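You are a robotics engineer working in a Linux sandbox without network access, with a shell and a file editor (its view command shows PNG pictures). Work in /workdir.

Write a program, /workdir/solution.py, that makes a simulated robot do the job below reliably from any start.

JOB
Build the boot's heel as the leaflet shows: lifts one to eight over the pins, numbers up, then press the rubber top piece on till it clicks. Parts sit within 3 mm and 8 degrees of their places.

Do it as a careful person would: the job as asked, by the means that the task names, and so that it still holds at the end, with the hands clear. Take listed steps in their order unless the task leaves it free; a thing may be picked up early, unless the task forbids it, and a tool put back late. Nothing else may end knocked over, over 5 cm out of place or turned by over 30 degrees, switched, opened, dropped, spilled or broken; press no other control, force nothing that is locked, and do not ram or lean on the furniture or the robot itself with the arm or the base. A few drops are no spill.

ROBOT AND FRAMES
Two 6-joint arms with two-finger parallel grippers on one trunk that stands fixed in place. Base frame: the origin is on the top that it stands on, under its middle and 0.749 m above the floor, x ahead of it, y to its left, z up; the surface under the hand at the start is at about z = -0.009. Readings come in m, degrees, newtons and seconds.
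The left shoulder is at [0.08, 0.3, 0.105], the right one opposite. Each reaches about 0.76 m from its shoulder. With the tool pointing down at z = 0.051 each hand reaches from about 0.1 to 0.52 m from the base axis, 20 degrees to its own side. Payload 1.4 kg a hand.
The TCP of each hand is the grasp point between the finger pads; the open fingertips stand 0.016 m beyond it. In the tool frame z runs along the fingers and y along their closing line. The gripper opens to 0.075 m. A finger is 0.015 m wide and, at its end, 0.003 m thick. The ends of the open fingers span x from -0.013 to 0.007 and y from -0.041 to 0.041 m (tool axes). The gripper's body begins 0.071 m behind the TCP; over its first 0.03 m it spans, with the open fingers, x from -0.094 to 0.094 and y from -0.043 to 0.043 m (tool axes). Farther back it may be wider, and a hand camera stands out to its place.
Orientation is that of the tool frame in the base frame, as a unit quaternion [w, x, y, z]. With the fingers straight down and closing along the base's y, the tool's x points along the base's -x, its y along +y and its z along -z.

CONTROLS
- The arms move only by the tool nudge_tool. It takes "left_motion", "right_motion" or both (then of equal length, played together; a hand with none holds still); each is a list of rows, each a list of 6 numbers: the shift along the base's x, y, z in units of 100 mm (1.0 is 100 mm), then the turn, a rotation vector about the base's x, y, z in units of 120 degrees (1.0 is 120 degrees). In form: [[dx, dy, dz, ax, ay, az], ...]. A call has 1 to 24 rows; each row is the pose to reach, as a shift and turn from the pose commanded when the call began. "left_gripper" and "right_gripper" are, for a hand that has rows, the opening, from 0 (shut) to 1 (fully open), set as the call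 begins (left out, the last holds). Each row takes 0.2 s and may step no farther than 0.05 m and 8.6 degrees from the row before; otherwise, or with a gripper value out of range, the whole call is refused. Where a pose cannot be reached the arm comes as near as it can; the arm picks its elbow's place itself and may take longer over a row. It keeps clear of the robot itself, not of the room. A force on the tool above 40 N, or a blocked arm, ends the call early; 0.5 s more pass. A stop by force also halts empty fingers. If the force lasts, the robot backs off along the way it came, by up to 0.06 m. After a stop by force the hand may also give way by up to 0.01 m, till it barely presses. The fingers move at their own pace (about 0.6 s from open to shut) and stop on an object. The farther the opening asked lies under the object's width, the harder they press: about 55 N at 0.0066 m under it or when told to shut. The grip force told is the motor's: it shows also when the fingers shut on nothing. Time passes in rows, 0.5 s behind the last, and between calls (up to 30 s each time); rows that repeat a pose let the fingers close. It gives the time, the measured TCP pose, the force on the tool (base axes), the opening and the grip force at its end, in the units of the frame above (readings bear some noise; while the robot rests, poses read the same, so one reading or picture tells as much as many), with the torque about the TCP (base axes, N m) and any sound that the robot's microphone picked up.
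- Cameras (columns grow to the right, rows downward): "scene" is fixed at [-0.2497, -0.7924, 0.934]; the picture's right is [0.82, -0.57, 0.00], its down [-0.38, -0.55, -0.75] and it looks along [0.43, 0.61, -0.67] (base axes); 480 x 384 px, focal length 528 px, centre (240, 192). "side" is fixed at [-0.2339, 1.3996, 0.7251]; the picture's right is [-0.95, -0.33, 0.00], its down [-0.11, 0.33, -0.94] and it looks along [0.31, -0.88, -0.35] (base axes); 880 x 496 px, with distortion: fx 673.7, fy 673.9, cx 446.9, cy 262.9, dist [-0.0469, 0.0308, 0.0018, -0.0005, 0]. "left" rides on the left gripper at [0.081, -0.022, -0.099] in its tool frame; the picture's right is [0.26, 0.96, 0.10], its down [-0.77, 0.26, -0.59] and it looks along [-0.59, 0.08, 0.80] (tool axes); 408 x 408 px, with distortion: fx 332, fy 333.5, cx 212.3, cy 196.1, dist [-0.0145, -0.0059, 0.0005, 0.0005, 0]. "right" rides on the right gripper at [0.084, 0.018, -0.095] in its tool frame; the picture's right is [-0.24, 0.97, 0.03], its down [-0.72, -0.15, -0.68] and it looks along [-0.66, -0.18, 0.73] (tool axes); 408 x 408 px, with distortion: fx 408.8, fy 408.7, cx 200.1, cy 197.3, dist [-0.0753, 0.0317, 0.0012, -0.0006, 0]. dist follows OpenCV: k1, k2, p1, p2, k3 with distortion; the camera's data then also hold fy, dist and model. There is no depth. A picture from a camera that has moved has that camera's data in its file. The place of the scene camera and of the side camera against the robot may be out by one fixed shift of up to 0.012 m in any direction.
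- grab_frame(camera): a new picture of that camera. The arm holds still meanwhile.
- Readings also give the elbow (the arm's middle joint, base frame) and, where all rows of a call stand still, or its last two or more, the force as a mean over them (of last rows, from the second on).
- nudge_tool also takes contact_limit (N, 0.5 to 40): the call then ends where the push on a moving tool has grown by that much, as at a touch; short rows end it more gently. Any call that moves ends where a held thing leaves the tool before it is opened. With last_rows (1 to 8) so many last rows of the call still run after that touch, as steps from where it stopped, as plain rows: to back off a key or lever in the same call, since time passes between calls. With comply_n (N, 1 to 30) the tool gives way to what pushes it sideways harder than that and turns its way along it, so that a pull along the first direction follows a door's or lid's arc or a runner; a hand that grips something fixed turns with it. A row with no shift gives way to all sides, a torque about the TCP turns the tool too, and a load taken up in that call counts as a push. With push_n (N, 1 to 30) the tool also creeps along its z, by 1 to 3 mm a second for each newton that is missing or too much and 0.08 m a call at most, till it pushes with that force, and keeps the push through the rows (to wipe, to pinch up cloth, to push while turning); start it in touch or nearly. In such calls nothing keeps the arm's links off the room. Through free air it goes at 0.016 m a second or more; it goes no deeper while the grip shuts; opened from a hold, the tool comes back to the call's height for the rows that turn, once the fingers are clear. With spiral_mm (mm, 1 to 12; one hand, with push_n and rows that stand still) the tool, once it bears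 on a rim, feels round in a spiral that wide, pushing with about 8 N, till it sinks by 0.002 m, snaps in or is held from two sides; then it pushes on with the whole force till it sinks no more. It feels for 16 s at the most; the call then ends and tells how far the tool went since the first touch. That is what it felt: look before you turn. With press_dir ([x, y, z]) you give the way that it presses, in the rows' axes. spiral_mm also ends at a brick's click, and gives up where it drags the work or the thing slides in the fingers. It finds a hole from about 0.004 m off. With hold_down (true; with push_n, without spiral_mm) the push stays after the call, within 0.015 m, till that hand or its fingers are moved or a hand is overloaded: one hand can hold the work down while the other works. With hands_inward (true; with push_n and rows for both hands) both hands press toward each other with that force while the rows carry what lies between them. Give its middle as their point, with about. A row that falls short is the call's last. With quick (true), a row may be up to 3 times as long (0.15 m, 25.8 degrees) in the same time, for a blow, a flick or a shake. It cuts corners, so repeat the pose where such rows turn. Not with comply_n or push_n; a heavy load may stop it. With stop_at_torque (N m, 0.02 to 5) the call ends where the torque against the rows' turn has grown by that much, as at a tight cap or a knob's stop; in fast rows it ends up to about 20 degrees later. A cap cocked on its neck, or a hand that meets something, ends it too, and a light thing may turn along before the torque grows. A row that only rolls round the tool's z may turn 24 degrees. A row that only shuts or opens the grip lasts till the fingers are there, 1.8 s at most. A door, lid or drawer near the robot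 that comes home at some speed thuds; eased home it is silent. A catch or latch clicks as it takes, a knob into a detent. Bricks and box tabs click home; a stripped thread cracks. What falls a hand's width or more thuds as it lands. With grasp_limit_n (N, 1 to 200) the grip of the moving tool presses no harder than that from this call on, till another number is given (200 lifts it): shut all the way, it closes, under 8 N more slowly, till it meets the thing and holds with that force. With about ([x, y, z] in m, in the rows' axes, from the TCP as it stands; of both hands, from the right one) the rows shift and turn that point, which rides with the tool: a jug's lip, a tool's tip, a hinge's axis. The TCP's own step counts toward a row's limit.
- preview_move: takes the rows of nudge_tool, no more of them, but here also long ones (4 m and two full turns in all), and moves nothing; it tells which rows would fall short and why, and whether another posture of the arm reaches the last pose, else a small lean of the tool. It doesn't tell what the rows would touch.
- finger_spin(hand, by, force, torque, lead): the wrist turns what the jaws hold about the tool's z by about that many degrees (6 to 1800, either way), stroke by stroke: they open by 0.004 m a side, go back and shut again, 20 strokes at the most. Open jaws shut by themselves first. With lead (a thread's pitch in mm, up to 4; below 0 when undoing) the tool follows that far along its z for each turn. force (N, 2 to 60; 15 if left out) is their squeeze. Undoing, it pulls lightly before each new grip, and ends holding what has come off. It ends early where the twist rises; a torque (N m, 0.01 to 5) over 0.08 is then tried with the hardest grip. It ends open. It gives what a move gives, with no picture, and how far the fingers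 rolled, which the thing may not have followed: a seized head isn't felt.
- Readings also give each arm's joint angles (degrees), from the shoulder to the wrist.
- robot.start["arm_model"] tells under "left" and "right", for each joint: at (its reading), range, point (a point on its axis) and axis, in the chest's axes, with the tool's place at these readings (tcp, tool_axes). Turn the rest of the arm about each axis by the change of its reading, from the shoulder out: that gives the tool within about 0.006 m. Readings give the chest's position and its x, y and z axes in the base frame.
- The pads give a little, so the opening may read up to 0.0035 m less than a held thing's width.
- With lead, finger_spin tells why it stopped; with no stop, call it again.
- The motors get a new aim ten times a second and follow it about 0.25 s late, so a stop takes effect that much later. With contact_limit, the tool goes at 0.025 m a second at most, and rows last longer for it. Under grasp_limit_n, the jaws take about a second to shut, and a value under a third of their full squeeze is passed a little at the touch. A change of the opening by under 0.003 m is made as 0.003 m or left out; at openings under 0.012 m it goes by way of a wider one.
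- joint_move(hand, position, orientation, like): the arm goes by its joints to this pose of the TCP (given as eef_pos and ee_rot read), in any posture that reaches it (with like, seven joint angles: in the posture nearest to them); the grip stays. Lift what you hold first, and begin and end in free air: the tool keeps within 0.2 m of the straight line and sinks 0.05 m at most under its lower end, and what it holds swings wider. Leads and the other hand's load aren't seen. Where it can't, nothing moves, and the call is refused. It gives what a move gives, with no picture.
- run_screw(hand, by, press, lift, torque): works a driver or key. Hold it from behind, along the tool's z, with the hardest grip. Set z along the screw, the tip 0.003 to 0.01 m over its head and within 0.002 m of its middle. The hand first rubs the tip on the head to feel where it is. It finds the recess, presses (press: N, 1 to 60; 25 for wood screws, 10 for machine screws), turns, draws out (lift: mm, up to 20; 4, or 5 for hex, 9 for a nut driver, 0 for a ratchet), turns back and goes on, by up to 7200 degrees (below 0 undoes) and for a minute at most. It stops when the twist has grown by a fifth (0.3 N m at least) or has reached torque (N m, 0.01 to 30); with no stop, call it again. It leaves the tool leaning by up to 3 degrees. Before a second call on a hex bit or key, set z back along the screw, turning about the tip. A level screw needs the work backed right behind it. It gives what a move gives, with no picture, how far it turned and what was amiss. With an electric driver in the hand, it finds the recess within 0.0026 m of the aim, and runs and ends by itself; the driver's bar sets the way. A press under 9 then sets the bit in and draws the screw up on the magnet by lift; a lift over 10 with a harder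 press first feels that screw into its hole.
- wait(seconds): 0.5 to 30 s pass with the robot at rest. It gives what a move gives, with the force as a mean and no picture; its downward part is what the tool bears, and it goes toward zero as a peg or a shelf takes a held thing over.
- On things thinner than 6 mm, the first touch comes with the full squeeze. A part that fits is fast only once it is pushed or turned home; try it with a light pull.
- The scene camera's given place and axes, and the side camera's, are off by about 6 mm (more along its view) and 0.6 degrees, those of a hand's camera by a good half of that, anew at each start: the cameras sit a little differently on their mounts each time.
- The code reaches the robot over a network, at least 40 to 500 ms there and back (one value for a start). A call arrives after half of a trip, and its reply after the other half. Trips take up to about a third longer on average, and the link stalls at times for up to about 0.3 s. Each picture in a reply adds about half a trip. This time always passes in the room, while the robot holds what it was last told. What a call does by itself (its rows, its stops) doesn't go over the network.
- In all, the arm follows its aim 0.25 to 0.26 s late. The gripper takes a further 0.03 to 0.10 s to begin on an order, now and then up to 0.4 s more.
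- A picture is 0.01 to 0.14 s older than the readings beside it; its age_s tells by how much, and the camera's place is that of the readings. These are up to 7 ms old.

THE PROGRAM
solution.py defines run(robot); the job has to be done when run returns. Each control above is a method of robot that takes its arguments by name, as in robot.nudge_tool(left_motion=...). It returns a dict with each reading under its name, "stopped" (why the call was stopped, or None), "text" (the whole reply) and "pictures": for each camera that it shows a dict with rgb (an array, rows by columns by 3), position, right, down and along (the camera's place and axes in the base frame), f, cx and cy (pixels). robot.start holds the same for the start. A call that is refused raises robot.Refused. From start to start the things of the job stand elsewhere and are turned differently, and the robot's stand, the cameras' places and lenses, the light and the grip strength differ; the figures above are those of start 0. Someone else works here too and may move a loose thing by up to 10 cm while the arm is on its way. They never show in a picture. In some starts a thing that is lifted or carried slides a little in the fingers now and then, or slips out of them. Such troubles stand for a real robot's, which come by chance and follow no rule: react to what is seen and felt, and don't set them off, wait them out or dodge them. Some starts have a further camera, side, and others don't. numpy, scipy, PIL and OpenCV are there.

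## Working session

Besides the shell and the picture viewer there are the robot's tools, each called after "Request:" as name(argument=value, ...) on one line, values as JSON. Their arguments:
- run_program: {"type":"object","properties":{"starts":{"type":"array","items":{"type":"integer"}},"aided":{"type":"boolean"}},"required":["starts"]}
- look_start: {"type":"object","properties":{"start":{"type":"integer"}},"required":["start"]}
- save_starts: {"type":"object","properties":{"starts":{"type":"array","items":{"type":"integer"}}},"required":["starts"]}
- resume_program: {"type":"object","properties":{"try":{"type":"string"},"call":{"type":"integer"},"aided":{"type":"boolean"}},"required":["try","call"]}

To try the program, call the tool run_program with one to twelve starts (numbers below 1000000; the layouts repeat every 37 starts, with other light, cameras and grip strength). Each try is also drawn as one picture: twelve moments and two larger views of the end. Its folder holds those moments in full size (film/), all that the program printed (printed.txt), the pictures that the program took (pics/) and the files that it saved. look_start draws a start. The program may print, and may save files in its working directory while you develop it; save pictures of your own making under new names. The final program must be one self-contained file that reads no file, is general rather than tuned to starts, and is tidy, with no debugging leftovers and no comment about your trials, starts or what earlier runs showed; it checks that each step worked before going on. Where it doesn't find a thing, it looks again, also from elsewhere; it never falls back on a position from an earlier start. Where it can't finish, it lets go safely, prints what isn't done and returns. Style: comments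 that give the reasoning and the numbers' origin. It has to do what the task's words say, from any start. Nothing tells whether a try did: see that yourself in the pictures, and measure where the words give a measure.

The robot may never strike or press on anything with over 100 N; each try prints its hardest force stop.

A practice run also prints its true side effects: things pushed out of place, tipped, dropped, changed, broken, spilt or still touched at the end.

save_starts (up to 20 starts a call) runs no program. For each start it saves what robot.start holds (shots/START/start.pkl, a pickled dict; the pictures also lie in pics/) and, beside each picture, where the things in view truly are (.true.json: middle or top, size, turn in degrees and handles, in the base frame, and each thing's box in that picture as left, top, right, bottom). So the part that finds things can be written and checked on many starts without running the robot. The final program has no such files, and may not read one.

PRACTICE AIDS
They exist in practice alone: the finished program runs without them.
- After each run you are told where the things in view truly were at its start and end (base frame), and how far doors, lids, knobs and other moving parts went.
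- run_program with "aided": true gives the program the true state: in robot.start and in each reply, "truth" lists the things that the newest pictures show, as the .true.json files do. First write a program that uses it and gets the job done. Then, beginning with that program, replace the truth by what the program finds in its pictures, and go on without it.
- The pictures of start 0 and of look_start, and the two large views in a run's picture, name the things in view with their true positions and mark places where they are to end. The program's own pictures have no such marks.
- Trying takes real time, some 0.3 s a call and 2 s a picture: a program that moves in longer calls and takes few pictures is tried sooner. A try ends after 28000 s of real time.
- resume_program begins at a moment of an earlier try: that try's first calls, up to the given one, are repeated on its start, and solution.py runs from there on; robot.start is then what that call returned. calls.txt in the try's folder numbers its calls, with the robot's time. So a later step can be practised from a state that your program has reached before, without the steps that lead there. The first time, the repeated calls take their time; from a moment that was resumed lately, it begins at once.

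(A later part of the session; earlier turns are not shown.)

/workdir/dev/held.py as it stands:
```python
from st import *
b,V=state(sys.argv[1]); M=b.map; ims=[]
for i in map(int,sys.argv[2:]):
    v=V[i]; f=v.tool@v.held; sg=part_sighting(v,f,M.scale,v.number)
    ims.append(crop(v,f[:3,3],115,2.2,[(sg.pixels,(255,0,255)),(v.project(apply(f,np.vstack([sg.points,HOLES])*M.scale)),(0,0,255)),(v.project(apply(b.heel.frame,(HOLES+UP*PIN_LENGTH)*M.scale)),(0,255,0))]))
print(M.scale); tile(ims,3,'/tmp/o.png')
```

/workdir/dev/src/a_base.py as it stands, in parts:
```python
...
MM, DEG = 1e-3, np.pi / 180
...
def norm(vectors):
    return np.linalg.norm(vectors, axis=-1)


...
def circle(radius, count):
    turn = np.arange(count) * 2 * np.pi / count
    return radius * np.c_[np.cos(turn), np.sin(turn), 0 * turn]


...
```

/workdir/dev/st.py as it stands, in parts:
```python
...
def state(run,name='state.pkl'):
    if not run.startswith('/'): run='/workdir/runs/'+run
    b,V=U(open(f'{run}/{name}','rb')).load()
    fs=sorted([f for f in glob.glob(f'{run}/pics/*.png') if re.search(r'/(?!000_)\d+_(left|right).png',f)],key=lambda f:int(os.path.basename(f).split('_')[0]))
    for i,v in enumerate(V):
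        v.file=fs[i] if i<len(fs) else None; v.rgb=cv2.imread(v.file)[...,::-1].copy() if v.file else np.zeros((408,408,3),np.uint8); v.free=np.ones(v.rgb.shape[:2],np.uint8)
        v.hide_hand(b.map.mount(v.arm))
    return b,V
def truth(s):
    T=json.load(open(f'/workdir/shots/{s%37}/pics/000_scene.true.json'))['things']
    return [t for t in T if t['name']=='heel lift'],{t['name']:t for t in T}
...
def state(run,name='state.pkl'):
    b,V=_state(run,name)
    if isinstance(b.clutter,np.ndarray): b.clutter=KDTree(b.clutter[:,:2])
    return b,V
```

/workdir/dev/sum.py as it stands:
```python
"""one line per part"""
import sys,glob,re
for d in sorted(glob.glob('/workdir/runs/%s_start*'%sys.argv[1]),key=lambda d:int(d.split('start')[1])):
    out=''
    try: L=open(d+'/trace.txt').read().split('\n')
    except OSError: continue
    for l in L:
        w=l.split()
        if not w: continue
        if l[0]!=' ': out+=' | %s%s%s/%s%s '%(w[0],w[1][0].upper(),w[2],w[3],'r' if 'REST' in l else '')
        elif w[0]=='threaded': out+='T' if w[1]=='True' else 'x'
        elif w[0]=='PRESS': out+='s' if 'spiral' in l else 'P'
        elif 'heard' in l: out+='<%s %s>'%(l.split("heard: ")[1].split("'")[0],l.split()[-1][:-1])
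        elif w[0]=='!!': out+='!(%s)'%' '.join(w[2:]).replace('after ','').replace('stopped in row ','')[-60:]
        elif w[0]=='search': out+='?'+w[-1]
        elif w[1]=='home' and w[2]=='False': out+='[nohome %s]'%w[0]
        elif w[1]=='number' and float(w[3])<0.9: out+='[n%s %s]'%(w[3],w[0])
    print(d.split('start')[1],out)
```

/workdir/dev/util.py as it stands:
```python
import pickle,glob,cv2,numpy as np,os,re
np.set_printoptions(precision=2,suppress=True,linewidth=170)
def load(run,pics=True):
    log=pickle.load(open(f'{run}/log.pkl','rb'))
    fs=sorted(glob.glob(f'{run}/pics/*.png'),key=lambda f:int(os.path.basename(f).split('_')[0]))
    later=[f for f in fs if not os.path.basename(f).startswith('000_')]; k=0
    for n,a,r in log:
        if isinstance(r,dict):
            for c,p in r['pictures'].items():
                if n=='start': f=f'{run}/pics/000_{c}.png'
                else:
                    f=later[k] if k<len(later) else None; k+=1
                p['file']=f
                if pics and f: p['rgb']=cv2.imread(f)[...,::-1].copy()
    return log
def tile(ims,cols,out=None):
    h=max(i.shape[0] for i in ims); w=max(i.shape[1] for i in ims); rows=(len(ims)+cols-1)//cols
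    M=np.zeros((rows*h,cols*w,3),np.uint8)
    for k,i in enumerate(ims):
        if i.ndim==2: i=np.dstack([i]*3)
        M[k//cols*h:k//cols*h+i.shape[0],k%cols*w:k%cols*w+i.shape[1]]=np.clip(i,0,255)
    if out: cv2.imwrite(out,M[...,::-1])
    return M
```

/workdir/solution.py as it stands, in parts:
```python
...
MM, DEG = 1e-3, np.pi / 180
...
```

```bash
cd /workdir/dev && export OMP_NUM_THREADS=1 && python3 sum.py 018; grep -h pins ../runs/018_start*/trace.txt | grep parts; python3 tr.py 018_start3 018_start28 018_start14 018_start5 2>&1 | cut -c1-150
```

```text
1  | 1R180/24 T | 2L0/18 T | 3R180/24 T | 4R180/-12r  | 4L0/24 T[n0.89 v71] | 5L0/24 T | 6L0/24 T | 7L0/24 T | 8R90/30 xsT | 9R180/36 !(4 (right hand): the held thing left the tool (v109))[nohome v110][nohome v111][nohome v112][nohome v113]?v130 | 9R-90/30r  | 9L0/24 [n0.00 v138]sPsPs!(ed its limit at 42 N (the readings are from the stop) (v147))PsPs!(ed its limit at 41 N (the readings are from the stop) (v155))Ps!(ed its limit at 43 N (the readings are from the stop) (v159))P!(its holes do not find the pins (v159)) | 9L0/30 sP!(it does not sit well in the fingers (v167)) | 9L90/24 !(a pose is out of reach (v171)) | 9L0/36 [n0.61 v176]sP!(it does not sit well in the fingers (v179)) | 9L180/-6r !(it has moved (v181)) | 9L90/30 [n0.34 v185]sPsPsPsPsPsP!(its holes do not find the pins (v205)) | 9R180/-6r !(it has moved (v207)) | 9R180/-12r !(the hand does not get there (v208)) | 9L180/0r  | 9L-90/-18 s!(ed its limit at 48 N (the readings are from the stop) (v220))PsPsPsPsPsP!(its holes do not find the pins (v227))
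3  | 1R180/30 xsx!(it does not sit well in the fingers (v43)) | 1L0/30 T | 2L0/18 T | 3L0/18 T | 4R180/30 xsxxsT | 5L0/18 T | 6R180/30 [n0.74 v94]xsxxsT | 7L0/18 [n0.83 v108]T | 8L0/18 T | 9L0/24 [n0.38 v122]sP
5  | 1R180/-6r  | 1R180/24 T | 2L-90/-18 T | 3R180/24 xsT | 4R180/24 xsxxsxxsxxsxxsxxsx!(its holes do not find the pins (v91)) | 4R180/30 xsxxsxxsxxsxxsxxsx!(its holes do not find the pins (v129)) | 4R90/36 T | 5L0/24 T | 6R180/24 xsxT | 7R180/36 xsxxsxxsT[n0.56 v175][nohome v175][n0.35 v176][nohome v176][n0.23 v177][nohome v177][n0.61 v178][nohome v178]!(it is nowhere to be seen (v229))
7  | 1L90/18 T | 2R0/12r  | 2L90/12 T | 3R0/0r  | 3R180/36 xsxT | 4L90/18 xsxxsxxsxxsxxsT | 5L90/18 T | 6R0/42r  | 6L90/0r !(the fingers did not shut on its edges (v106))?v109 | 6L-90/6r !(it is no longer where it was (v110))?v117 | 6L-90/12r !(it is no longer where it was (v118))!(e readings are from the stop) (hand on the other arm) (v139))?v142 | 6L-90/6r !(ed its limit at 40 N (the readings are from the stop) (v142)) | 6R0/12r !(it is no longer where it was (v143))?v148 | 6R-90/12r !(it is no longer where it was (v149))?v154 | 6R-90/12r !(it is no longer where it was (v155))?v160 | 6R-90/12r !(it is no longer where it was (v161))?v166 | 6R-90/12r !(it is no longer where it was (v167))?v172 | 6R-90/12r !(it is no longer where it was (v173))?v178 | 6R-90/12r !(it is no longer where it was (v179))
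14  | 1R90/18 xsT | 2L90/12r  | 2L0/18 T | 3L-90/-12r  | 3L0/18 T | 4L0/18 !(the fingers did not shut on its edges (v64))?v67 | 4L0/30 T | 5R90/18 T | 6R90/18 T | 7R90/18 xsT | 8R90/18 T | 9R0/0r !(the hand does not get there (v104)) | 9R180/6r !(the hand does not get there (v105)) | 9R0/12r !(the hand does not get there (v106)) | 9L180/0r !(it is no longer where it was (v107))!(ed its limit at 44 N (the readings are from the stop) (v147))!(it is nowhere to be seen (v153))
28  | 1R90/18 T | 2R90/18 T | 3R90/18 xsT | 4R90/18 T | 5L180/0r  | 5R90/18 !(it has moved (v66)) | 5R90/18 !(the fingers did not shut on its edges (v68))?v71 | 5R90/30 !(the fingers did not shut on its edges (v73))?v76 | 5R90/24 !(the fingers did not shut on its edges (v78))?v81 | 5R90/42 !(the fingers did not shut on its edges (v83))?v86 | 5R90/18 !(the fingers did not shut on its edges (v88))?v91 | 5R90/36 T | 6R90/30 T | 7R90/18 xsxxsT | 8R180/6r  | 8R90/18 T | 9R0/-6r  | 9R90/18 sP
  pins [64, 66, 27, 33, 66, 66] parts [1, 2, 3, 4, 5, 6, 7, 8, 9] scale 1.010
  pins [66, 60, 49, 34] parts [1, 2, 3, 4, 5, 6, 7, 8, 9] scale 0.964
  pins [66, 62, 63, 33] parts [1, 2, 3, 4, 5, 6, 7, 8, 9] scale 1.014
  pins [65, 63, 23, 33, 62, 65] parts [1, 2, 3, 4, 5, 6, 7, 8, 9] scale 1.018
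  pins [64, 58, 31, 33, 57, 66] parts [1, 2, 3, 4, 5, 6, 7, 8, 9] scale 1.008
  pins [59, 30, 63, 66, 66, 66] parts [1, 2, 3, 4, 5, 6, 7, 8, 9] scale 1.035
018_start3 scale 1.016 [0.4 0.4 0.3]
 v40 1 r true [ 4.5  1.3  5.5 -0.7] err [-5.2 -1.9  2.1  0.8] | after [4.5 1.3 1.5] err [-6.6 -1.5  1.7]
 v51 1 l true [-0.6 -0.2  6.5  1.2] err [ 1.4 -0.4 -0.9 -0.9] | after [  0.7   0.4 -10.5] err [ 1.2 -0.6 -1.4]
 v58 2 l true [-0.5 -0.6  6.5  0.3] err [ 1.2 -0.  -1.1 -0.1] | after [ -0.5  -0.6 -11.5] err [ 1.1  0.2 -0.6]
 v65 3 l true [-1.3 -0.4  5.5  0.3] err [ 1.1 -0.1 -0.9 -0.6] | after [  0.    0.1 -14.5] err [ 0.3  0.1 -0.7]
 v74 4 r true [ 7.9  1.8  3.5 -1.7] err [-7.5 -1.5  3.3  1.5] | after [7.9 1.8 1.5] err [-7.8 -0.8  2.2]
 v80 4 r true [-1.1  0.   7.5  2.2] err [-1.2  0.1 -2.1 -2. ] | after [-0.1 -0.1 -7.5] err [-0.9 -0.1 -1.8]
 v88 5 l true [ 0.3 -0.3  6.5  0.3] err [-0.3 -0.2 -0.7  0.2] | after [  0.3  -0.3 -12.5] err [ 0.5 -0.  -0.8]
 v95 6 r true [3.6 1.1 4.5 0.3] err [-3.  -0.5  1.2 -0.8] | after [3.6 1.1 0.5] err [-6.1 -0.9  2.6]
 v101 6 r true [1.5 0.2 7.5 0.3] err [-4.   0.9 -1.5  1.4] | after [ 0.5  0.3 -1.5] err [-3.4 -0.1 -2. ]
 v109 7 l true [ 0.8  0.1  6.5 -1.7] err [ 0.  -0.3 -0.8  2.8] | after [ -0.4  -0.5 -11.5] err [ 1.3  1.3 -0.9]
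 v116 8 l true [ 1.  -0.1  5.5  1.2] err [-0.8 -0.4 -0.3 -1.3] | after [ 1.  -0.1 -8.5] err [-1.4 -0.3  0.1]
 v125 9 l true [0.1 0.1 7.2 0.3] err [-0.3 -0.7  0.  -0.1] | after [ 0.1  0.1 -3.8] err [-0.2 -0.2 -1.5]
018_start28 scale 1.015 [0.3 0.3 0.3]
 v36 1 r true [-0.4 -0.6  8.5 -0.4] err [ 1.1  0.  -1.6  0.6] | after [ -0.    0.4 -10.5] err [ 1.3  0.5 -2.1]
 v44 2 r true [-0.9 -0.7  6.5 -0.4] err [ 1.5  0.4 -1.6  0.3] | after [ -0.6   0.3 -12.5] err [ 1.6 -0.  -1.4]
 v51 3 r true [-1.1  0.1  7.5 -0.4] err [ 1.7 -0.5 -1.2  0.6] | after [-1.1  0.1 -0.5] err [ 1.2  0.1 -1.7]
 v59 4 r true [-0.3  0.6  7.5 -0.4] err [ 0.6 -0.2 -1.3  0.9] | after [ -0.3   0.6 -10.5] err [ 0.8  0.3 -1.6]
 v98 5 r true [-2.3  0.   8.5 -1.4] err [ 2.7  0.3 -1.6  1.6] | after [ 0.   0.1 -9.5] err [ 3.8  0.5 -1.8]
 v105 6 r true [ 0.4 -0.5  6.5  1.6] err [ 0.2  0.2 -0.8 -1.4] | after [ -0.4   0.  -13.5] err [-2.5 -0.7  0.2]
 v115 7 r true [-3.4 -0.5 10.5 -4.4] err [ 2.8 -0.1 -2.5  3. ] | after [-4.3 -0.2  0.5] err [ 2.5 -0.1 -1.8]
 v119 7 r true [ 0.1  0.4  8.5 -3.4] err [ 2.6  0.  -2.1  2.5] | after [ 0.2  0.4 -2.5] err [ 2.  -0.4 -1.9]
 v132 8 r true [-1.2  0.7  7.5 -0.4] err [ 1.6 -0.3 -1.8  1.2] | after [-0.3  0.3 -8.5] err [ 1.2  0.3 -0.6]
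 v144 9 r true [-0.8  0.2  7.2 -0.4] err [ 1.1 -0.1 -1.  -0.2] | after [ 0.1 -0.2 -3.8] err [-0.   0.2 -1.4]
018_start14 scale 0.960 [0.3 0.4 0.3]
 v36 1 r true [-1.5 -1.   7.2  0.5] err [ 1.6  0.2 -1.4  0.4] | after [-1.5 -0.9  0.2] err [ 1.2 -0.2 -1.1]
 v49 2 l true [-0.2 -0.1  6.2  1.5] err [-0.2  0.3 -0.6  0.3] | after [ -0.2  -0.1 -11.8] err [-0.5  0.1 -0.5]
 v60 3 l true [-1.  -0.2  7.2 -0.5] err [ 0.6 -0.2 -0.7  1. ] | after [ -0.2   0.4 -11.8] err [ 0.2 -0.4 -1. ]
 v72 4 l true [-1.   0.6  7.2  0.5] err [ 0.6 -0.3 -0.7 -0. ] | after [ -0.3  -0.1 -11.8] err [ 0.4  0.  -1.4]
 v79 5 r true [-1.   0.2  7.2 -0.5] err [ 0.9 -0.1 -0.9  0.7] | after [  0.4   0.5 -10.8] err [ 0.4 -0.2 -1.1]
 v86 6 r true [-0.8 -0.4  8.2 -0.5] err [ 0.6  0.3 -0.8  1. ] | after [ -0.2   0.4 -10.8] err [ 0.4  0.2 -0.9]
 v93 7 r true [-0.9  0.4  6.2 -1.5] err [ 1.3 -0.2 -1.3  1.9] | after [-0.9  0.4  0.2] err [ 0.8  0.7 -1.6]
 v101 8 r true [-0.2  0.6  7.2  0.5] err [ 0.7 -0.3 -0.6 -0. ] | after [  0.6   0.  -10.8] err [-0.3 -0.3  0. ]
018_start5 scale 1.006 [0.1 7.6 0.3]
 v42 1 r true [-4.1 -1.7  6.1 -0.7] err [ 3.8  1.2 -0.4 -0.3] | after [ -3.3  -0.5 -10.9] err [ 4.6  0.6 -0.9]
 v50 2 l true [-0.4  1.9  8.1  2.3] err [ 0.4 -2.8 -0.6 -0.5] | after [ 1.2  2.2 -4.9] err [-0.7 -2.8 -0.8]
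 v59 3 r true [-2.6 -0.5  6.1  1.3] err [ 2.9  0.6 -0.4 -0.4] | after [-2.6 -0.5 -2.9] err [ 3.7  1.3 -0.2]
 v69 4 r true [ 1.3 -2.1  4.1  2.3] err [-1.6  2.5  2.1 -2.2] | after [ 1.3 -2.1  1.1] err [-1.7  2.7  1.7]
 v73 4 r true [ 1.1 -3.4  2.1  5.3] err [-3.6  3.4  2.7 -4.9] | after [ 0.2 -3.5  1.1] err [-4.3  5.   2.3]
 v77 4 r true [ 6.1 -3.6  3.1  6.3] err [-3.3  3.9  2.5 -5.6] | after [ 6.1 -3.6  1.1] err [-3.9  4.6  2.7]
 v81 4 r true [ 3.2 -3.4  2.1  5.3] err [-3.6  3.8  2.6 -5.1] | after [ 4.2 -3.4  1.1] err [-4.2  4.   1.8]
 v86 4 r true [-1.9 -4.4  3.1  6.3] err [-3.7  4.7  2.2 -6.3] | after [-1.9 -3.5  1.1] err [-3.5  4.4  1. ]
 v89 4 r true [10.8 -5.4  2.1  8.3] err [-6.6  5.6  2.8 -8.6] | after [10.9 -5.3  0.1] err [-7.5  6.   2.3]
 v98 4 r true [ 0.3 -0.9  4.1 -0.7] err [-1.2  0.8  1.3  0.7] | after [ 0.3 -0.9  1.1] err [-2.7  0.7  1.7]
 v104 4 r true [-0.9 -0.1  4.1 -0.7] err [-1.4  0.4  1.7  1.2] | after [ 0.3 -0.9  1.1] err [-4.  -0.2  1.9]
 v109 4 r true [ 7.   1.2  3.1 -0.7] err [-5.3 -1.1  2.2  0.8] | after [8.2 0.4 2.1] err [-4.1 -0.4  0.7]
 v115 4 r true [1.9 2.2 4.1 1.3] err [-3.3 -2.1  2.1 -2.3] | after [4.1 0.5 1.1] err [-5.2 -0.6  1.7]
 v121 4 r true [ 2.8 -7.1  3.1 -6.7] err [-7.4  7.3  2.6  8.5] | after [ 6.7 -6.3  1.1] err [-10.9   5.2   1.8]
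 v127 4 r true [ 9.  -6.5  3.1 -7.7] err [-6.1  7.2  3.3 10. ] | after [12.7 -8.6  1.1] err [-9.9  6.5  1. ]
 v136 4 r true [ 2.5 -2.4  7.1 -0.7] err [-2.   2.6 -0.   1.2] | after [  0.5  -2.8 -11.9] err [-0.4  3.7 -0.2]
 v143 5 l true [ 3.  -0.2  6.1 -0.7] err [-2.8 -0.5 -0.2  0.6] | after [  3.   -0.2 -12.9] err [-2.9 -0.2 -0.5]
 v152 6 r true [-1.2 -0.2  5.1  0.3] err [ 1.8  0.5  0.4 -0.1] | after [-0.4  0.9  1.1] err [1.  0.6 0.2]
 v155 6 r true [-3.  -1.5  5.1  0.3] err [ 0.9  1.5  0.5 -0.4] | after [ -3.2  -0.5 -12.9] err [1.5 1.  0.6]
 v163 7 r true [ 3.7 -0.4  3.1 -0.7] err [-4.3  0.2  2.3  1. ] | after [ 4.7 -0.2  1.1] err [-5.4 -0.6  2.6]
 v168 7 r true [3.6 0.5 4.1 0.3] err [-6.3 -0.4  3.2 -0.3] | after [ 5.7 -0.2  1.1] err [-7.2  0.3  2.2]
 v172 7 r true [10.4  2.1  3.1  2.3] err [-7.9 -2.2  2.7 -2.5] | after [13.6  0.3  0.1] err [-8.9 -0.6  2.3]
```

```bash
cd /workdir/dev && export OMP_NUM_THREADS=1 && rm -f /tmp/o.png && python3 held.py 018_start3 71 72 74 80 95 88; sed -n '/^4 right/,/^5 left/p' ../runs/018_start3/trace.txt
```

```text
1.0163746795820654
4 right 180 30 op 49.6 at [ 331 -136   23] tilt 0  t 433 cpu 22
  v70 held [1.  0.4 0.7] [2 0 0] sup 0.85 w 48.3  F [ 0 -2 -2]
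  v71 held [ 3.4 -0.7 -2.6] [ 0  1 -1] sup 0.83 w 48.3 heel [ 0.8 10.9 81.9] [1 0 1] F [-4 -5 -6]
  v71 number 3 0.95 [0.  2.6]
  v72 held [ 4.6 -0.7 -4.3] [-1  2 -1] sup 0.80 w 48.3 heel [ 1.2 -1.9 63.6] [ 0 -1  1] F [4 6 4]
  v73 held [ 5.3 -0.6 -5.3] [-1  2 -2] sup 0.80 w 48.3 heel [ 1.  -1.1 64.7] [0 0 1] F [ 8 10  6]
  v74 held [ 5.4 -0.7 -5.4] [-1  2 -2] sup 0.79 w 48.3 heel [-0.5 -0.3 65. ] [0 0 0] F [4 6 2]
  v75 held [ 5.4 -0.7 -5.4] [-1  2 -1] sup 0.82 w 48.3 heel [-0.2 -1.1 61.8] [2 1 0] F [4 6 8]
  threaded False
  PRESS (8,) {'spiral_mm': 4} [ 0.1  0.7 -3.5] False
  v76 held [ 5.6 -1.5 -5.6] [1 3 1] sup 0.55 w 48.3 heel [-1.9  0.8 58.8] [ 8 12  0] F [-1  0  0]
  threaded False
  v77 held [ 2.7 -0.4  0.8] [1 6 0] sup 0.50 w 48.3 heel [-4.2 -2.2 59.7] [ 0 -3  0] F [3 3 2]
  v78 held [2.9 0.2 2.2] [-1  8 -1] sup 0.55 w 48.3 heel [ 1.7 -1.5 62.7] [ 0 -3  2] F [2 2 1]
  v79 held [ 2.9 -0.6  1.9] [1 8 1] sup 0.56 w 48.3 heel [ 2.3  0.1 64. ] [ 1  0 -2] F [6 6 4]
  v80 held [ 3.2 -0.6  1.6] [1 8 1] sup 0.53 w 48.3 heel [ 2.6 -0.3 63.6] [0 0 0] F [4 4 4]
  v81 held [ 3.1 -0.6  1.7] [1 8 1] sup 0.51 w 48.3 heel [ 1.2  0.  48.7] [0 1 0] F [5 4 3]
  threaded False
  PRESS (8,) {'spiral_mm': 4} [ -0.8  -0.4 -25. ] False
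  v82 held [ 2.  -0.4  2.8] [0 7 0] sup 0.58 w 48.3 heel [-0.4 -0.4 24.2] [4 5 1] F [1 2 3]
  threaded True
  v83 number 4 0.96 [ 0.2 -1. ]
  v83 home True
5 left 0 18 op 47.5 at [318 225  23] tilt 0  t 592 cpu 27
```

View /tmp/o.png

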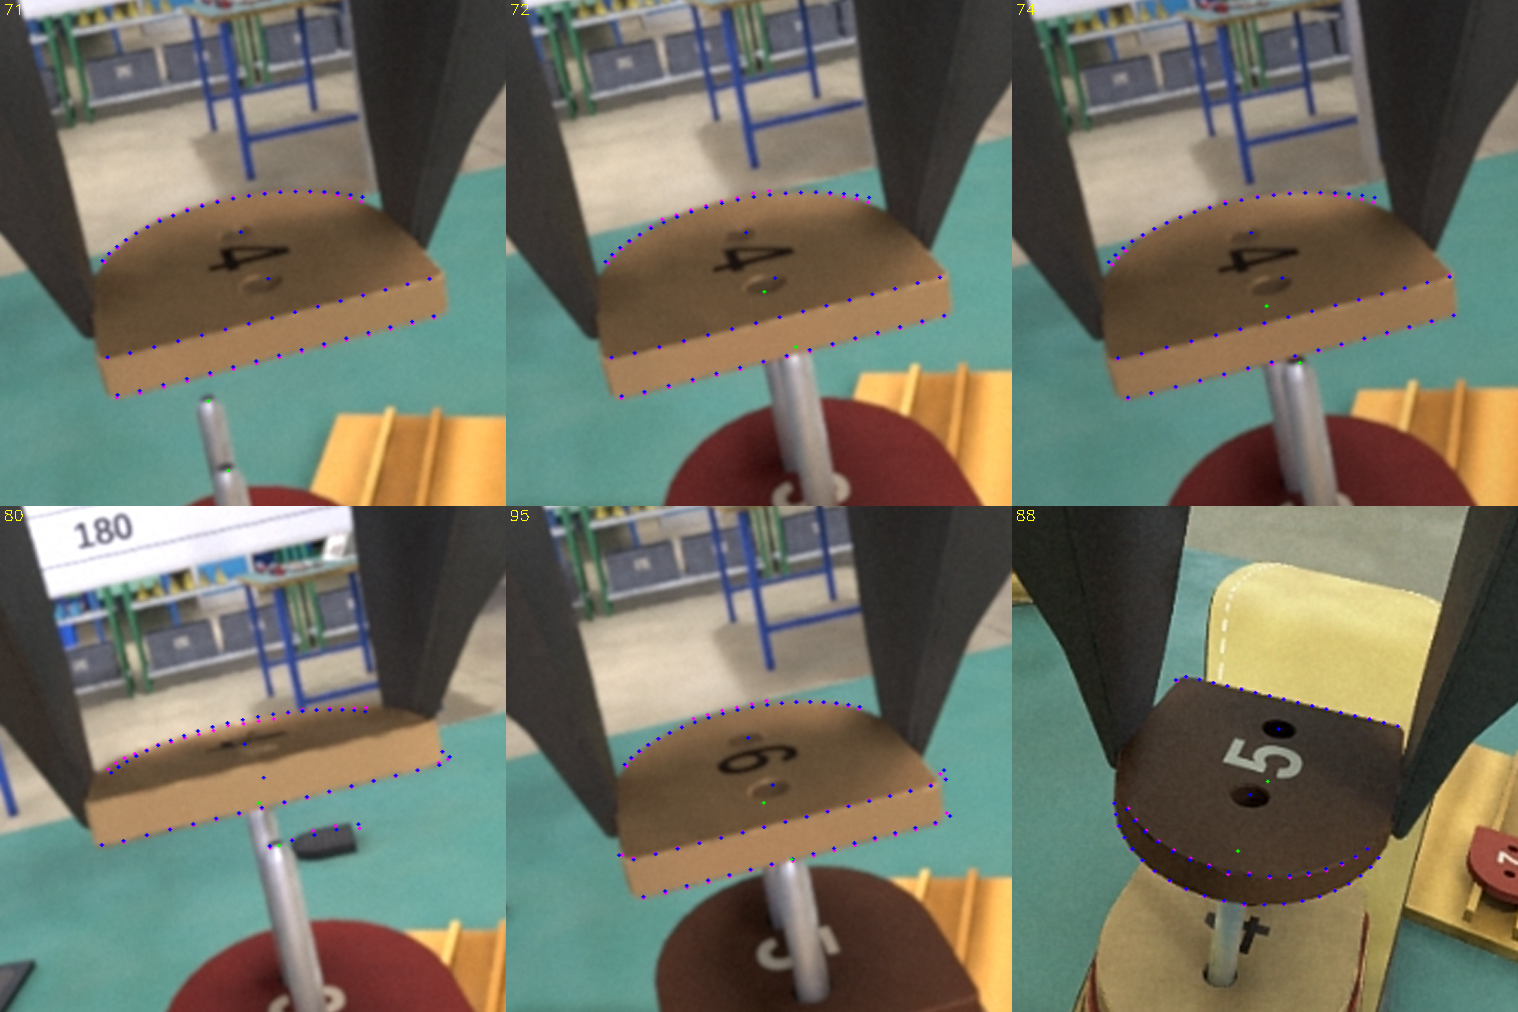

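```bash
cd /workdir/dev && export OMP_NUM_THREADS=1 && rm -f /tmp/o.png && cat > pv.py <<'E'
"""pv.py run:id,id ... : whole pictures with sightings"""
from st import *
ims=[]
for a in sys.argv[1:]:
    run,ids=a.split(':'); b,V=state(run)
    for i in map(int,ids.split(',')):
        v=V[i]; im=v.rgb.copy()
        for t,g in v.sightings:
            for p in g.pixels: cv2.circle(im,tuple(np.round(p).astype(int).tolist()),1,(255,0,255),-1)
        im=im[::-1,::-1].copy(); cv2.putText(im,run[4:]+' v%d'%i,(3,14),0,0.5,(255,255,0),1); ims.append(im)
tile(ims,4 if len(ims)>6 else 3,'/tmp/o.png')
E
python3 pv.py 018_start28:65,67,68,69 018_start7:104,106,110,118 018_start14:64,65,104,107; sed -n '/^5 left/,/^6 /p' ../runs/018_start28/trace.txt | head -22; sed -n '/^6 right/,$p' ../runs/018_start7/trace.txt | head -16; python3 - <<'E'
import sys; sys.path.insert(0,'/workdir/dev')
from st import *
for run,ids in (('018_start28',(68,73,78)),('018_start7',(106,)),('018_start14',(64,))):
    b,V=state(run); log=load('/workdir/runs/'+run,False); gi=[i for i,(n,a,r) in enumerate(log) if n=='grab_frame']
    for k in ids:
        h=V[k].arm.hand
        for n,a,r in log[gi[k]+1:gi[k]+4]: print(run,k,a.get(h+'_gripper'),r[h+'_eef_pos'],r[h+'_width'],r[h+'_wrist_force'],r[h+'_grip_force'])
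E
```

```text
5 left 180 0 op 47.6 at [243  23  23] tilt 0 REST [243  23  15] t 409 cpu 21
  v64 held [ 1.4  0.1 -0. ] [ 0  0 -1] sup 0.95 w 46.4  F [ 1  1 -3]
5 right 90 18 op 51.4 at [243  23  23] tilt 0  t 462 cpu 23
  !! take it has moved (after v66)
5 right 90 18 op 51.4 at [295  52  15] tilt 0  t 492 cpu 25
  !! take the fingers did not shut on its edges (after v68)
  search -> v71
5 right 90 30 op 51.4 at [325  51  16] tilt 1  t 536 cpu 30
  !! take the fingers did not shut on its edges (after v73)
  search -> v76
5 right 90 24 op 51.3 at [308  59  15] tilt 1  t 572 cpu 36
  !! take the fingers did not shut on its edges (after v78)
  search -> v81
5 right 90 42 op 51.3 at [293  64  14] tilt 1  t 616 cpu 42
  !! take the fingers did not shut on its edges (after v83)
  search -> v86
5 right 90 18 op 51.4 at [295  64  16] tilt 2  t 656 cpu 56
  !! take the fingers did not shut on its edges (after v88)
  search -> v91
5 right 90 36 op 51.4 at [296  70  13] tilt 17  t 716 cpu 69
  v94 held [ 3.9 -1.  -5.3] [0 1 0] sup 0.84 w 50.4  F [-4 -5 -4]
  v95 held [ 0.8 -0.9 -1. ] [0 0 0] sup 0.82 w 50.4 heel [-1.9  5.  88.1] [0 0 0] F [3 1 3]
6 right 0 42 op 46.2 at [222 -51  23] tilt 0 REST [120 140  -3] t 686 cpu 42
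  v103 held [ 1.4  0.1 -1.8] [-1  1  0] sup 0.88 w 44.8  F [ 0  0 -4]
6 left 90 0 op 50.4 at [120 140   4] tilt 0 REST [120 140  -3] t 741 cpu 45
  !! take the fingers did not shut on its edges (after v106)
  search -> v109
6 left -90 6 op 50.4 at [119 148   6] tilt 2 REST [119 148  -1] t 797 cpu 52
  !! take it is no longer where it was (after v110)
  search -> v117
6 left -90 12 op 50.5 at [119 144  13] tilt 1 REST [119 144   6] t 850 cpu 61
  !! take it is no longer where it was (after v118)
  !! send stopped in row 5 (right hand): the force on the tool passed its limit at 40 N (the readings are from after the stop) (hand on the other arm) (after v139)
  search -> v142
6 left -90 6 op 50.4 at [116 152   3] tilt 1 REST [116 152  -3] t 945 cpu 79
  !! send stopped in row 11 (left hand): the force on the tool passed its limit at 40 N (the readings are from after the stop) (after v142)
6 right 0 12 op 46.1 at [116 152   3] tilt 1 REST [116 152  -3] t 961 cpu 82
  !! take it is no longer where it was (after v143)
018_start28 68 0.8982822715952506 [0.2888, 0.0398, 0.0301] 0.0672 [0.2, -0.4, 1.3] 0.0
018_start28 68 None [0.2891, 0.0408, 0.0258] 0.0668 [2.8, 4.0, 9.2] 0.1
018_start28 68 0.0 [0.2896, 0.0436, 0.0234] 0.0 [0.2, 1.3, 4.4] 41.4
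018_start28 73 0.8983216438325422 [0.3189, 0.0358, 0.0269] 0.0668 [-1.1, -0.4, 1.1] 0.1
018_start28 73 None [0.3209, 0.0381, 0.0218] 0.0668 [0.8, 0.7, 3.1] 0.1
018_start28 73 0.0 [0.323, 0.0406, 0.0247] 0.0 [0.1, -0.7, 2.8] 38.3
018_start28 78 0.8979277618341291 [0.3036, 0.0447, 0.0308] 0.0672 [1.6, -0.7, 1.7] 0.1
018_start28 78 None [0.3043, 0.0461, 0.0247] 0.0672 [0.4, 0.2, 3.8] 0.1
018_start28 78 0.0 [0.3057, 0.0493, 0.0223] 0.0 [-1.1, -0.6, 3.0] 30.5
018_start7 106 0.8859207658165946 [0.1172, 0.1316, 0.029] 0.067 [2.0, -0.9, 1.8] 0.0
018_start7 106 None [0.1176, 0.1293, 0.0275] 0.067 [1.2, 0.0, 3.0] 0.0
018_start7 106 0.0 [0.1169, 0.1308, 0.0259] 0.0 [1.6, -1.2, 1.5] 46.2
018_start14 64 0.8409235824954655 [0.1339, 0.0301, 0.0471] 0.063 [0.8, 0.2, 1.0] 0.0
018_start14 64 None [0.137, 0.0279, 0.0442] 0.0626 [-2.2, 1.1, 10.2] 0.0
018_start14 64 0.0 [0.1294, 0.0221, 0.0441] 0.0 [-6.0, 0.0, 7.2] 41.7
```

View /tmp/o.png

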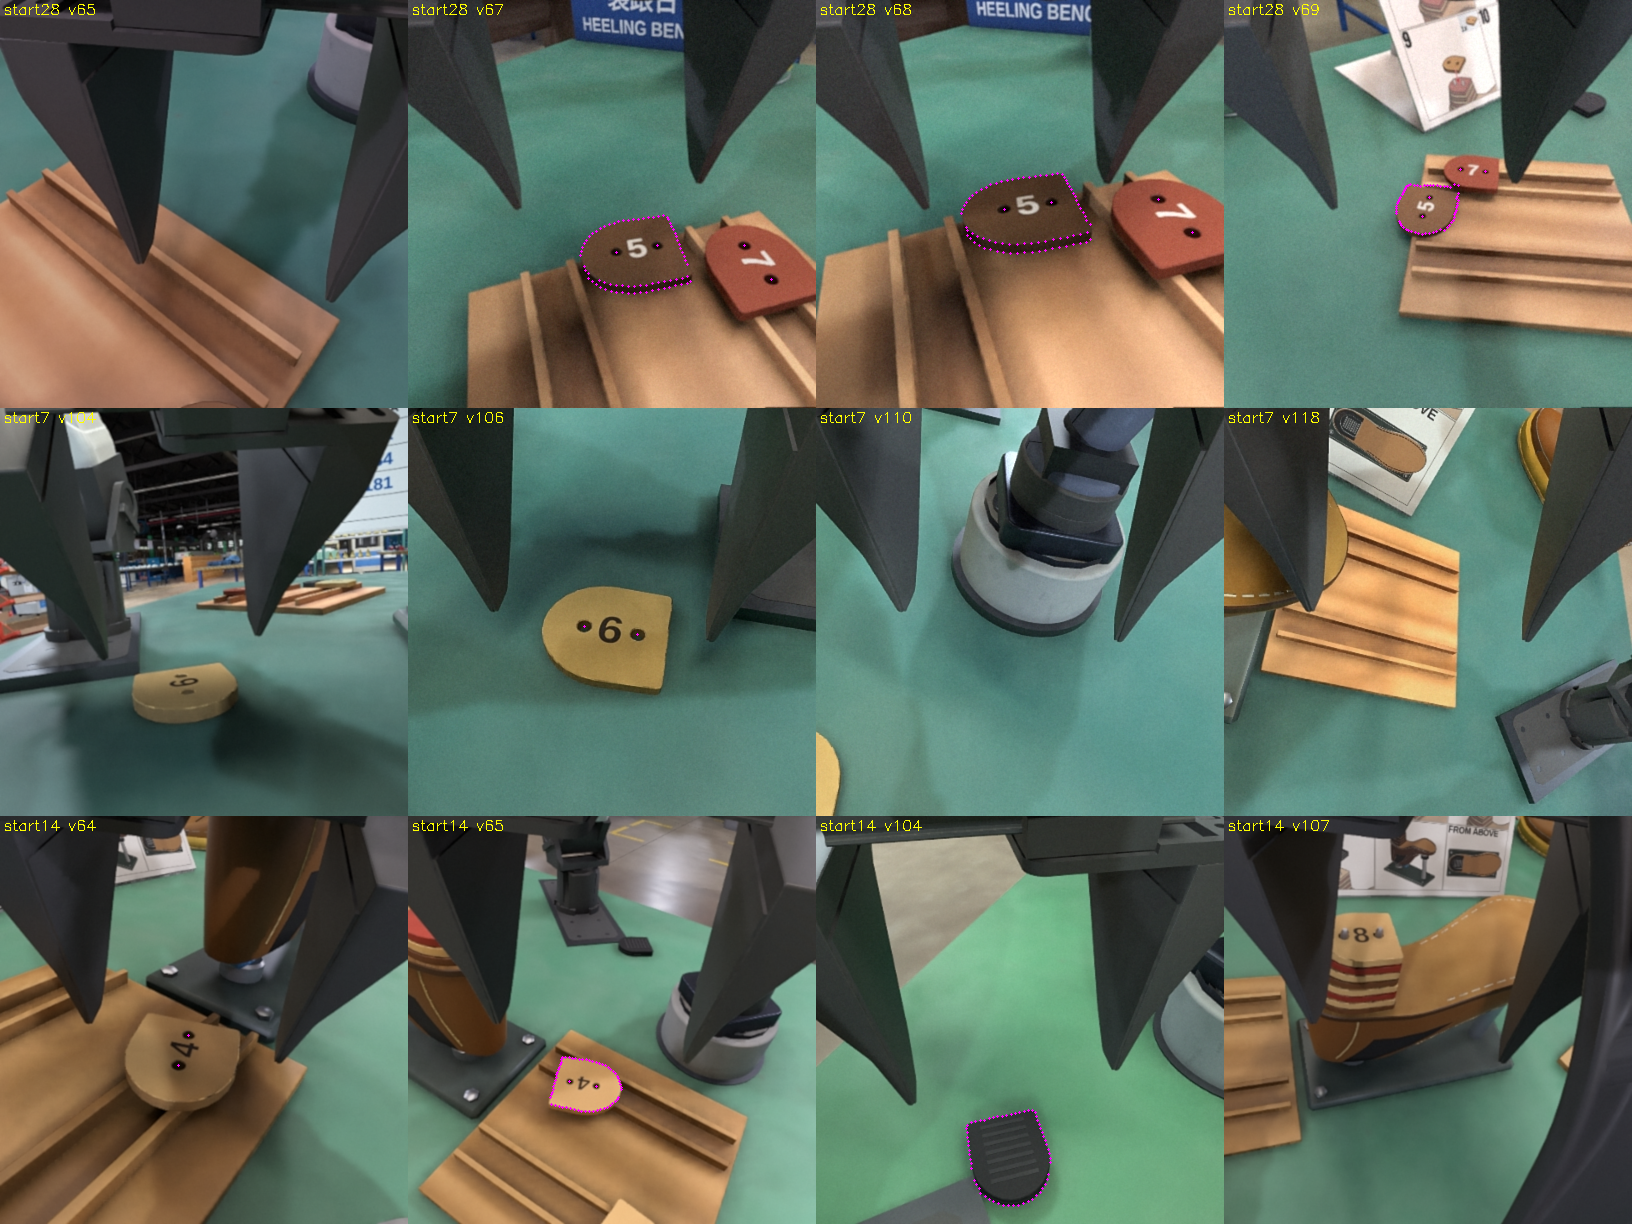

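```bash
cd /workdir/dev && export OMP_NUM_THREADS=1 && cat > calls.py <<'E'
"""calls.py RUN v0 v1: the calls between two views"""
from st import *
run=sys.argv[1]; log=load('/workdir/runs/'+run,False); gi=[i for i,(n,a,r) in enumerate(log) if n=='grab_frame']+[len(log)]
for i in range(gi[int(sys.argv[2])]+1,gi[int(sys.argv[3])]):
    n,a,r=log[i]
    if n=='grab_frame': print('--view'); continue
    if not isinstance(r,dict): print(n,r); continue
    h='left' if 'left_motion' in a or a.get('hand')=='left' else 'right'
    extra=[l for l in r['text'].split('\n') if not re.match(r'(left|right|chest|time_s)',l)]
    if n=='preview_move': print(i,n,r['text'][:200]); continue
    print(i,h[0],len(a.get(h+'_motion',[])),(np.array(r[h+'_eef_pos'])/MM).round(),'w',round(r[h+'_width']/MM),np.round(r[h+'_wrist_force']),np.round(r[h+'_joint angles'])[[0,1,3,4,5,6]].astype(int),*extra)
E
python3 calls.py 018_start7 104 107; python3 calls.py 018_start7 109 110; python3 calls.py 018_start28 64 65;  python3 calls.py 018_start14 104 107; python3 - <<'E'
import sys; sys.path.insert(0,'/workdir/dev')
from st import *
log=load('/workdir/runs/018_start28',False); gi=[i for i,(n,a,r) in enumerate(log) if n=='grab_frame']
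for i in range(gi[64],gi[66]+1):
    t=log[i][2].get('truth'); t=t['things'] if isinstance(t,dict) else t
    print(i,log[i][0],[(x['centre'],x['yaw']) for x in t or [] if x['name']=='heel lift' and x['centre'][1]>0.0])
E
grep -l preview /workdir/runs/*/calls.txt /workdir/runs/*/solution.py 2>/dev/null | head
```

```text
355 r 24 [ 320. -161.  316.] w 61 [3. 1. 4.] [  4 -16  90  69  58  64]
356 r 18 [ 260. -448.  343.] w 61 [ 2.  2. -3.] [-69 -25  92  85  52 112]
357 l 24 [219. 229. 226.] w 75 [2. 3. 3.] [ -2 -31 108  80  65  12]
358 l 24 [156. 133. 174.] w 75 [ 2. -0.  2.] [ 68 -38 122  73  84 -94]
359 l 6 [116. 125.  54.] w 75 [1. 0. 3.] [  83  -22  138   63   88 -103]
--view
361 l 9 [118. 128.  31.] w 75 [1. 0. 2.] [  83  -22  144   57   88 -104]
362 l 9 [117. 130.  34.] w 75 [ 2. -0.  3.] [  84  -22  144   58   89 -103]
363 l 9 [118. 129.  32.] w 75 [0. 0. 3.] [  84  -22  144   57   89 -104]
364 l 9 [118. 129.  31.] w 75 [-1. -2.  4.] [  84  -22  144   57   89 -104]
365 l 9 [118. 128.  32.] w 75 [-0.  0.  3.] [  84  -22  144   57   88 -104]
366 l 9 [118. 130.  32.] w 75 [ 2. -1.  3.] [  84  -22  144   57   89 -103]
--view
368 l 5 [117. 132.  29.] w 67 [ 2. -1.  2.] [  84  -21  144   57   89 -103]
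369 l 8 [118. 129.  28.] w 67 [1. 0. 3.] [  84  -21  144   56   89 -103]
370 l 5 [117. 131.  26.] w 0 [ 2. -1.  2.] [  84  -21  145   56   89 -103]
371 l 5 [117. 124.  27.] w 75 [ 0. -1.  2.] [  84  -21  144   55   88 -103]
372 l 6 [117. 132.  65.] w 75 [ 1. -1. -4.] [  84  -24  136   67   88 -104]
373 l 15 [103. 134. 127.] w 75 [ 1.  4. -4.] [ 82 -16 117  87  82 -96]
379 l 9 [45. 92. 99.] w 75 [-1.  3. -1.] [ 86  -2 114  72  73 -26]
201 l 13 [236.  17.  65.] w 46 [ 2. -4.  0.] [ 64  14 102  64  87 -92]
202 l 9 [233.  16.  34.] w 46 [0. 0. 2.] [ 65  15 108  56  87 -92]
203 l 3 [233.  15.  27.] w 46 [ 1. -0.  4.] [ 65  16 109  55  87 -92]
204 l 5 [234.  15.  27.] w 62 [ 2. -2.  4.] [ 65  16 109  55  87 -92]
205 l 6 [234.  18.  58.] w 62 [-0.  1. -2.] [ 65  14 103  63  87 -93]
331 r 9 [  34. -177.   77.] w 75 [0. 0. 1.] [117 -26 136  72  90 -48]
332 r 5 [  34. -177.   77.] w 75 [0. 0. 2.] [117 -26 136  72  90 -48]
333 r 6 [  35. -180.  116.] w 75 [ 2.  3. -4.] [117 -26 127  81  90 -49]
334 r 24 [ -11. -154.  147.] w 75 [0. 2. 2.] [105 -30 121  83  95  91]
335 r 7 [  26. -173.  108.] w 75 [-1.  2.  2.] [ 97 -30 129  87  98 111]
--view
337 r 9 [  28. -177.   80.] w 75 [3. 1. 1.] [ 97 -30 136  81  98 112]
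338 r 5 [  28. -177.   80.] w 75 [ 2. -0.  1.] [ 97 -30 136  81  98 112]
339 r 6 [  28. -178.  105.] w 75 [ 0. -2. -4.] [ 97 -30 130  87  98 112]
340 r 24 [  42. -162.  162.] w 75 [-1. -2. -4.] [ 99 -31 118  82  81 -42]
341 r 7 [  37. -178.  101.] w 75 [-0.  3.  2.] [104 -32 132  77  80 -61]
--view
343 r 9 [  36. -178.   78.] w 75 [ 0. -0.  1.] [104 -32 137  71  80 -59]
344 r 5 [  37. -178.   78.] w 75 [ 0. -0.  3.] [104 -32 137  71  80 -59]
345 r 6 [  37. -179.  117.] w 75 [ 3. -2. -4.] [104 -32 128  80  80 -59]
346 r 24 [ 107. -163.  196.] w 75 [-2.  1. -3.] [ 55 -26 108  87  75  -6]
347 r 24 [ 120. -164.  202.] w 75 [-1.  1. -4.] [ 47 -26 107  87  73   0]
348 r 8 [ 119. -169.  208.] w 75 [-0.  2.  2.] [ 45 -29 107  87  73   2]
349 l 24 [319.  14. 304.] w 75 [2. 0. 4.] [32 12 59 85 67 85]
350 l 14 [164. -74. 206.] w 75 [ 2. -5.  5.] [66 20 64 85 85 82]
200 grab_frame [([0.239, 0.021, 0.043], 85.0), ([0.334, 0.018, 0.012], -97.0)]
201 nudge_tool [([0.239, 0.023, 0.053], 25.0), ([0.334, 0.018, 0.012], -97.0)]
202 nudge_tool [([0.237, 0.022, 0.022], 24.0), ([0.334, 0.018, 0.012], -97.0)]
203 nudge_tool [([0.237, 0.022, 0.015], 24.0), ([0.334, 0.018, 0.012], -97.0)]
204 nudge_tool [([0.29, 0.05, 0.004], -12.0), ([0.336, 0.013, 0.012], -97.0)]
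205 nudge_tool [([0.29, 0.05, 0.004], -12.0), ([0.336, 0.013, 0.012], -97.0)]
206 grab_frame [([0.29, 0.05, 0.004], -12.0), ([0.336, 0.013, 0.012], -97.0)]
207 nudge_tool [([0.29, 0.05, 0.004], -12.0), ([0.336, 0.013, 0.012], -97.0)]
208 nudge_tool [([0.29, 0.05, 0.004], -12.0), ([0.336, 0.013, 0.012], -97.0)]
209 nudge_tool [([0.29, 0.05, 0.004], -12.0), ([0.336, 0.013, 0.012], -97.0)]
210 nudge_tool [([0.29, 0.05, 0.004], -12.0), ([0.336, 0.013, 0.012], -97.0)]
211 nudge_tool [([0.29, 0.05, 0.004], -12.0), ([0.336, 0.013, 0.012], -97.0)]
212 grab_frame [([0.29, 0.05, 0.004], -12.0), ([0.336, 0.013, 0.012], -97.0)]
/workdir/runs/004_start0/calls.txt
/workdir/runs/015_start0/calls.txt
/workdir/runs/004_start0/solution.py
/workdir/runs/015_start0/solution.py
```

```bash
cd /workdir/dev && export OMP_NUM_THREADS=1 && python3 - <<'E'
from st import *
for run in ('004_start0','015_start0'):
    try: log=load('/workdir/runs/'+run,False)
    except Exception as e: print(e); continue
    P=[(a,r) for n,a,r in log if n=='preview_move']
    for a,r in P[:3]: print(run,len(P),{k:v for k,v in r.items() if k!='pictures'} if isinstance(r,dict) else r)
b,V=state('018_start7'); a=b.arms[0]; print(a.low/DEG,a.high/DEG,a.points)
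for s in range(37):
    L,T=truth(s); o=[]
    for t in L+[T[k] for k in T if k=='rubber top piece']:
        c=np.array(t['centre']); d=min(norm(c[:2]-[0.08,y]) for y in(0.3,-0.3))
        if d<0.2: o.append('%s(%d,%d)%d'%(t['name'][0],c[0]/MM,c[1]/MM,d/MM))
    print(s,len(L),'rubber top piece' in T,*o)
E
```

```text
[Errno 2] No such file or directory: '/workdir/runs/004_start0/log.pkl'
[Errno 2] No such file or directory: '/workdir/runs/015_start0/log.pkl'
[-148.  -88.    2.  -88.    2. -118.] [173. 118. 175.  88. 178. 118.] [[0.06 0.3  0.06]
 [0.07 0.32 0.1 ]
 [0.12 0.41 0.35]
 [0.23 0.63 0.36]
 [0.25 0.66 0.28]
 [0.23 0.63 0.25]]
0 8 True h(218,-310)138 h(234,-237)166 r(153,172)146
1 8 True h(268,-300)188 h(180,-389)133 h(177,-309)97 r(163,247)98
2 8 True h(262,243)190
3 8 True h(251,-217)190
4 8 True h(268,232)199
5 8 True h(177,154)175
6 8 True h(187,-249)118 h(220,-169)191 h(264,-283)184
7 8 True h(231,427)197
8 8 True h(202,-192)162 h(231,316)151
9 8 True h(195,-390)146 h(147,210)112 h(157,123)193 h(227,221)166 h(205,-321)127 r(199,426)173
10 8 True h(215,-390)162 h(215,-303)135
11 8 True h(261,377)196
12 8 True h(162,-171)152 h(246,393)190
13 8 True r(214,369)150
14 8 True h(145,149)164 r(16,-171)144
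15 8 True h(196,315)116 h(215,235)149 h(270,337)193
16 8 True h(174,180)153
17 8 True r(115,190)115
18 8 True h(154,163)155 h(237,181)197
19 8 True h(222,-377)161 h(231,-288)151 r(155,255)87
20 8 True h(249,-390)191 h(167,234)109 h(177,158)171 h(248,-312)168 h(254,241)183
21 8 True h(235,403)186
22 8 True r(194,406)156
23 8 True h(257,275)178
24 8 True h(224,-284)144 h(210,229)148 h(216,334)140 h(245,-205)189
25 8 True h(253,215)192
26 8 True
27 8 True h(204,-189)167 h(250,363)181 h(235,271)158
28 8 True
29 8 True h(200,-319)121 h(238,-255)165
30 8 True h(263,-345)188 h(263,256)188 h(235,176)199 h(218,-258)144
31 8 True h(167,-230)111 h(254,-260)178 h(185,-151)182 r(244,227)179
32 8 True h(279,305)199 h(198,-325)120 h(199,-241)132 r(89,116)184
33 8 True h(234,-347)161 h(240,-266)163 r(194,374)135
34 8 True h(255,339)179 h(237,267)161
35 8 True h(183,206)138 h(279,-308)199 h(177,138)188
36 8 True h(244,218)183 h(232,-264)156 h(236,-345)163 h(191,142)192
```

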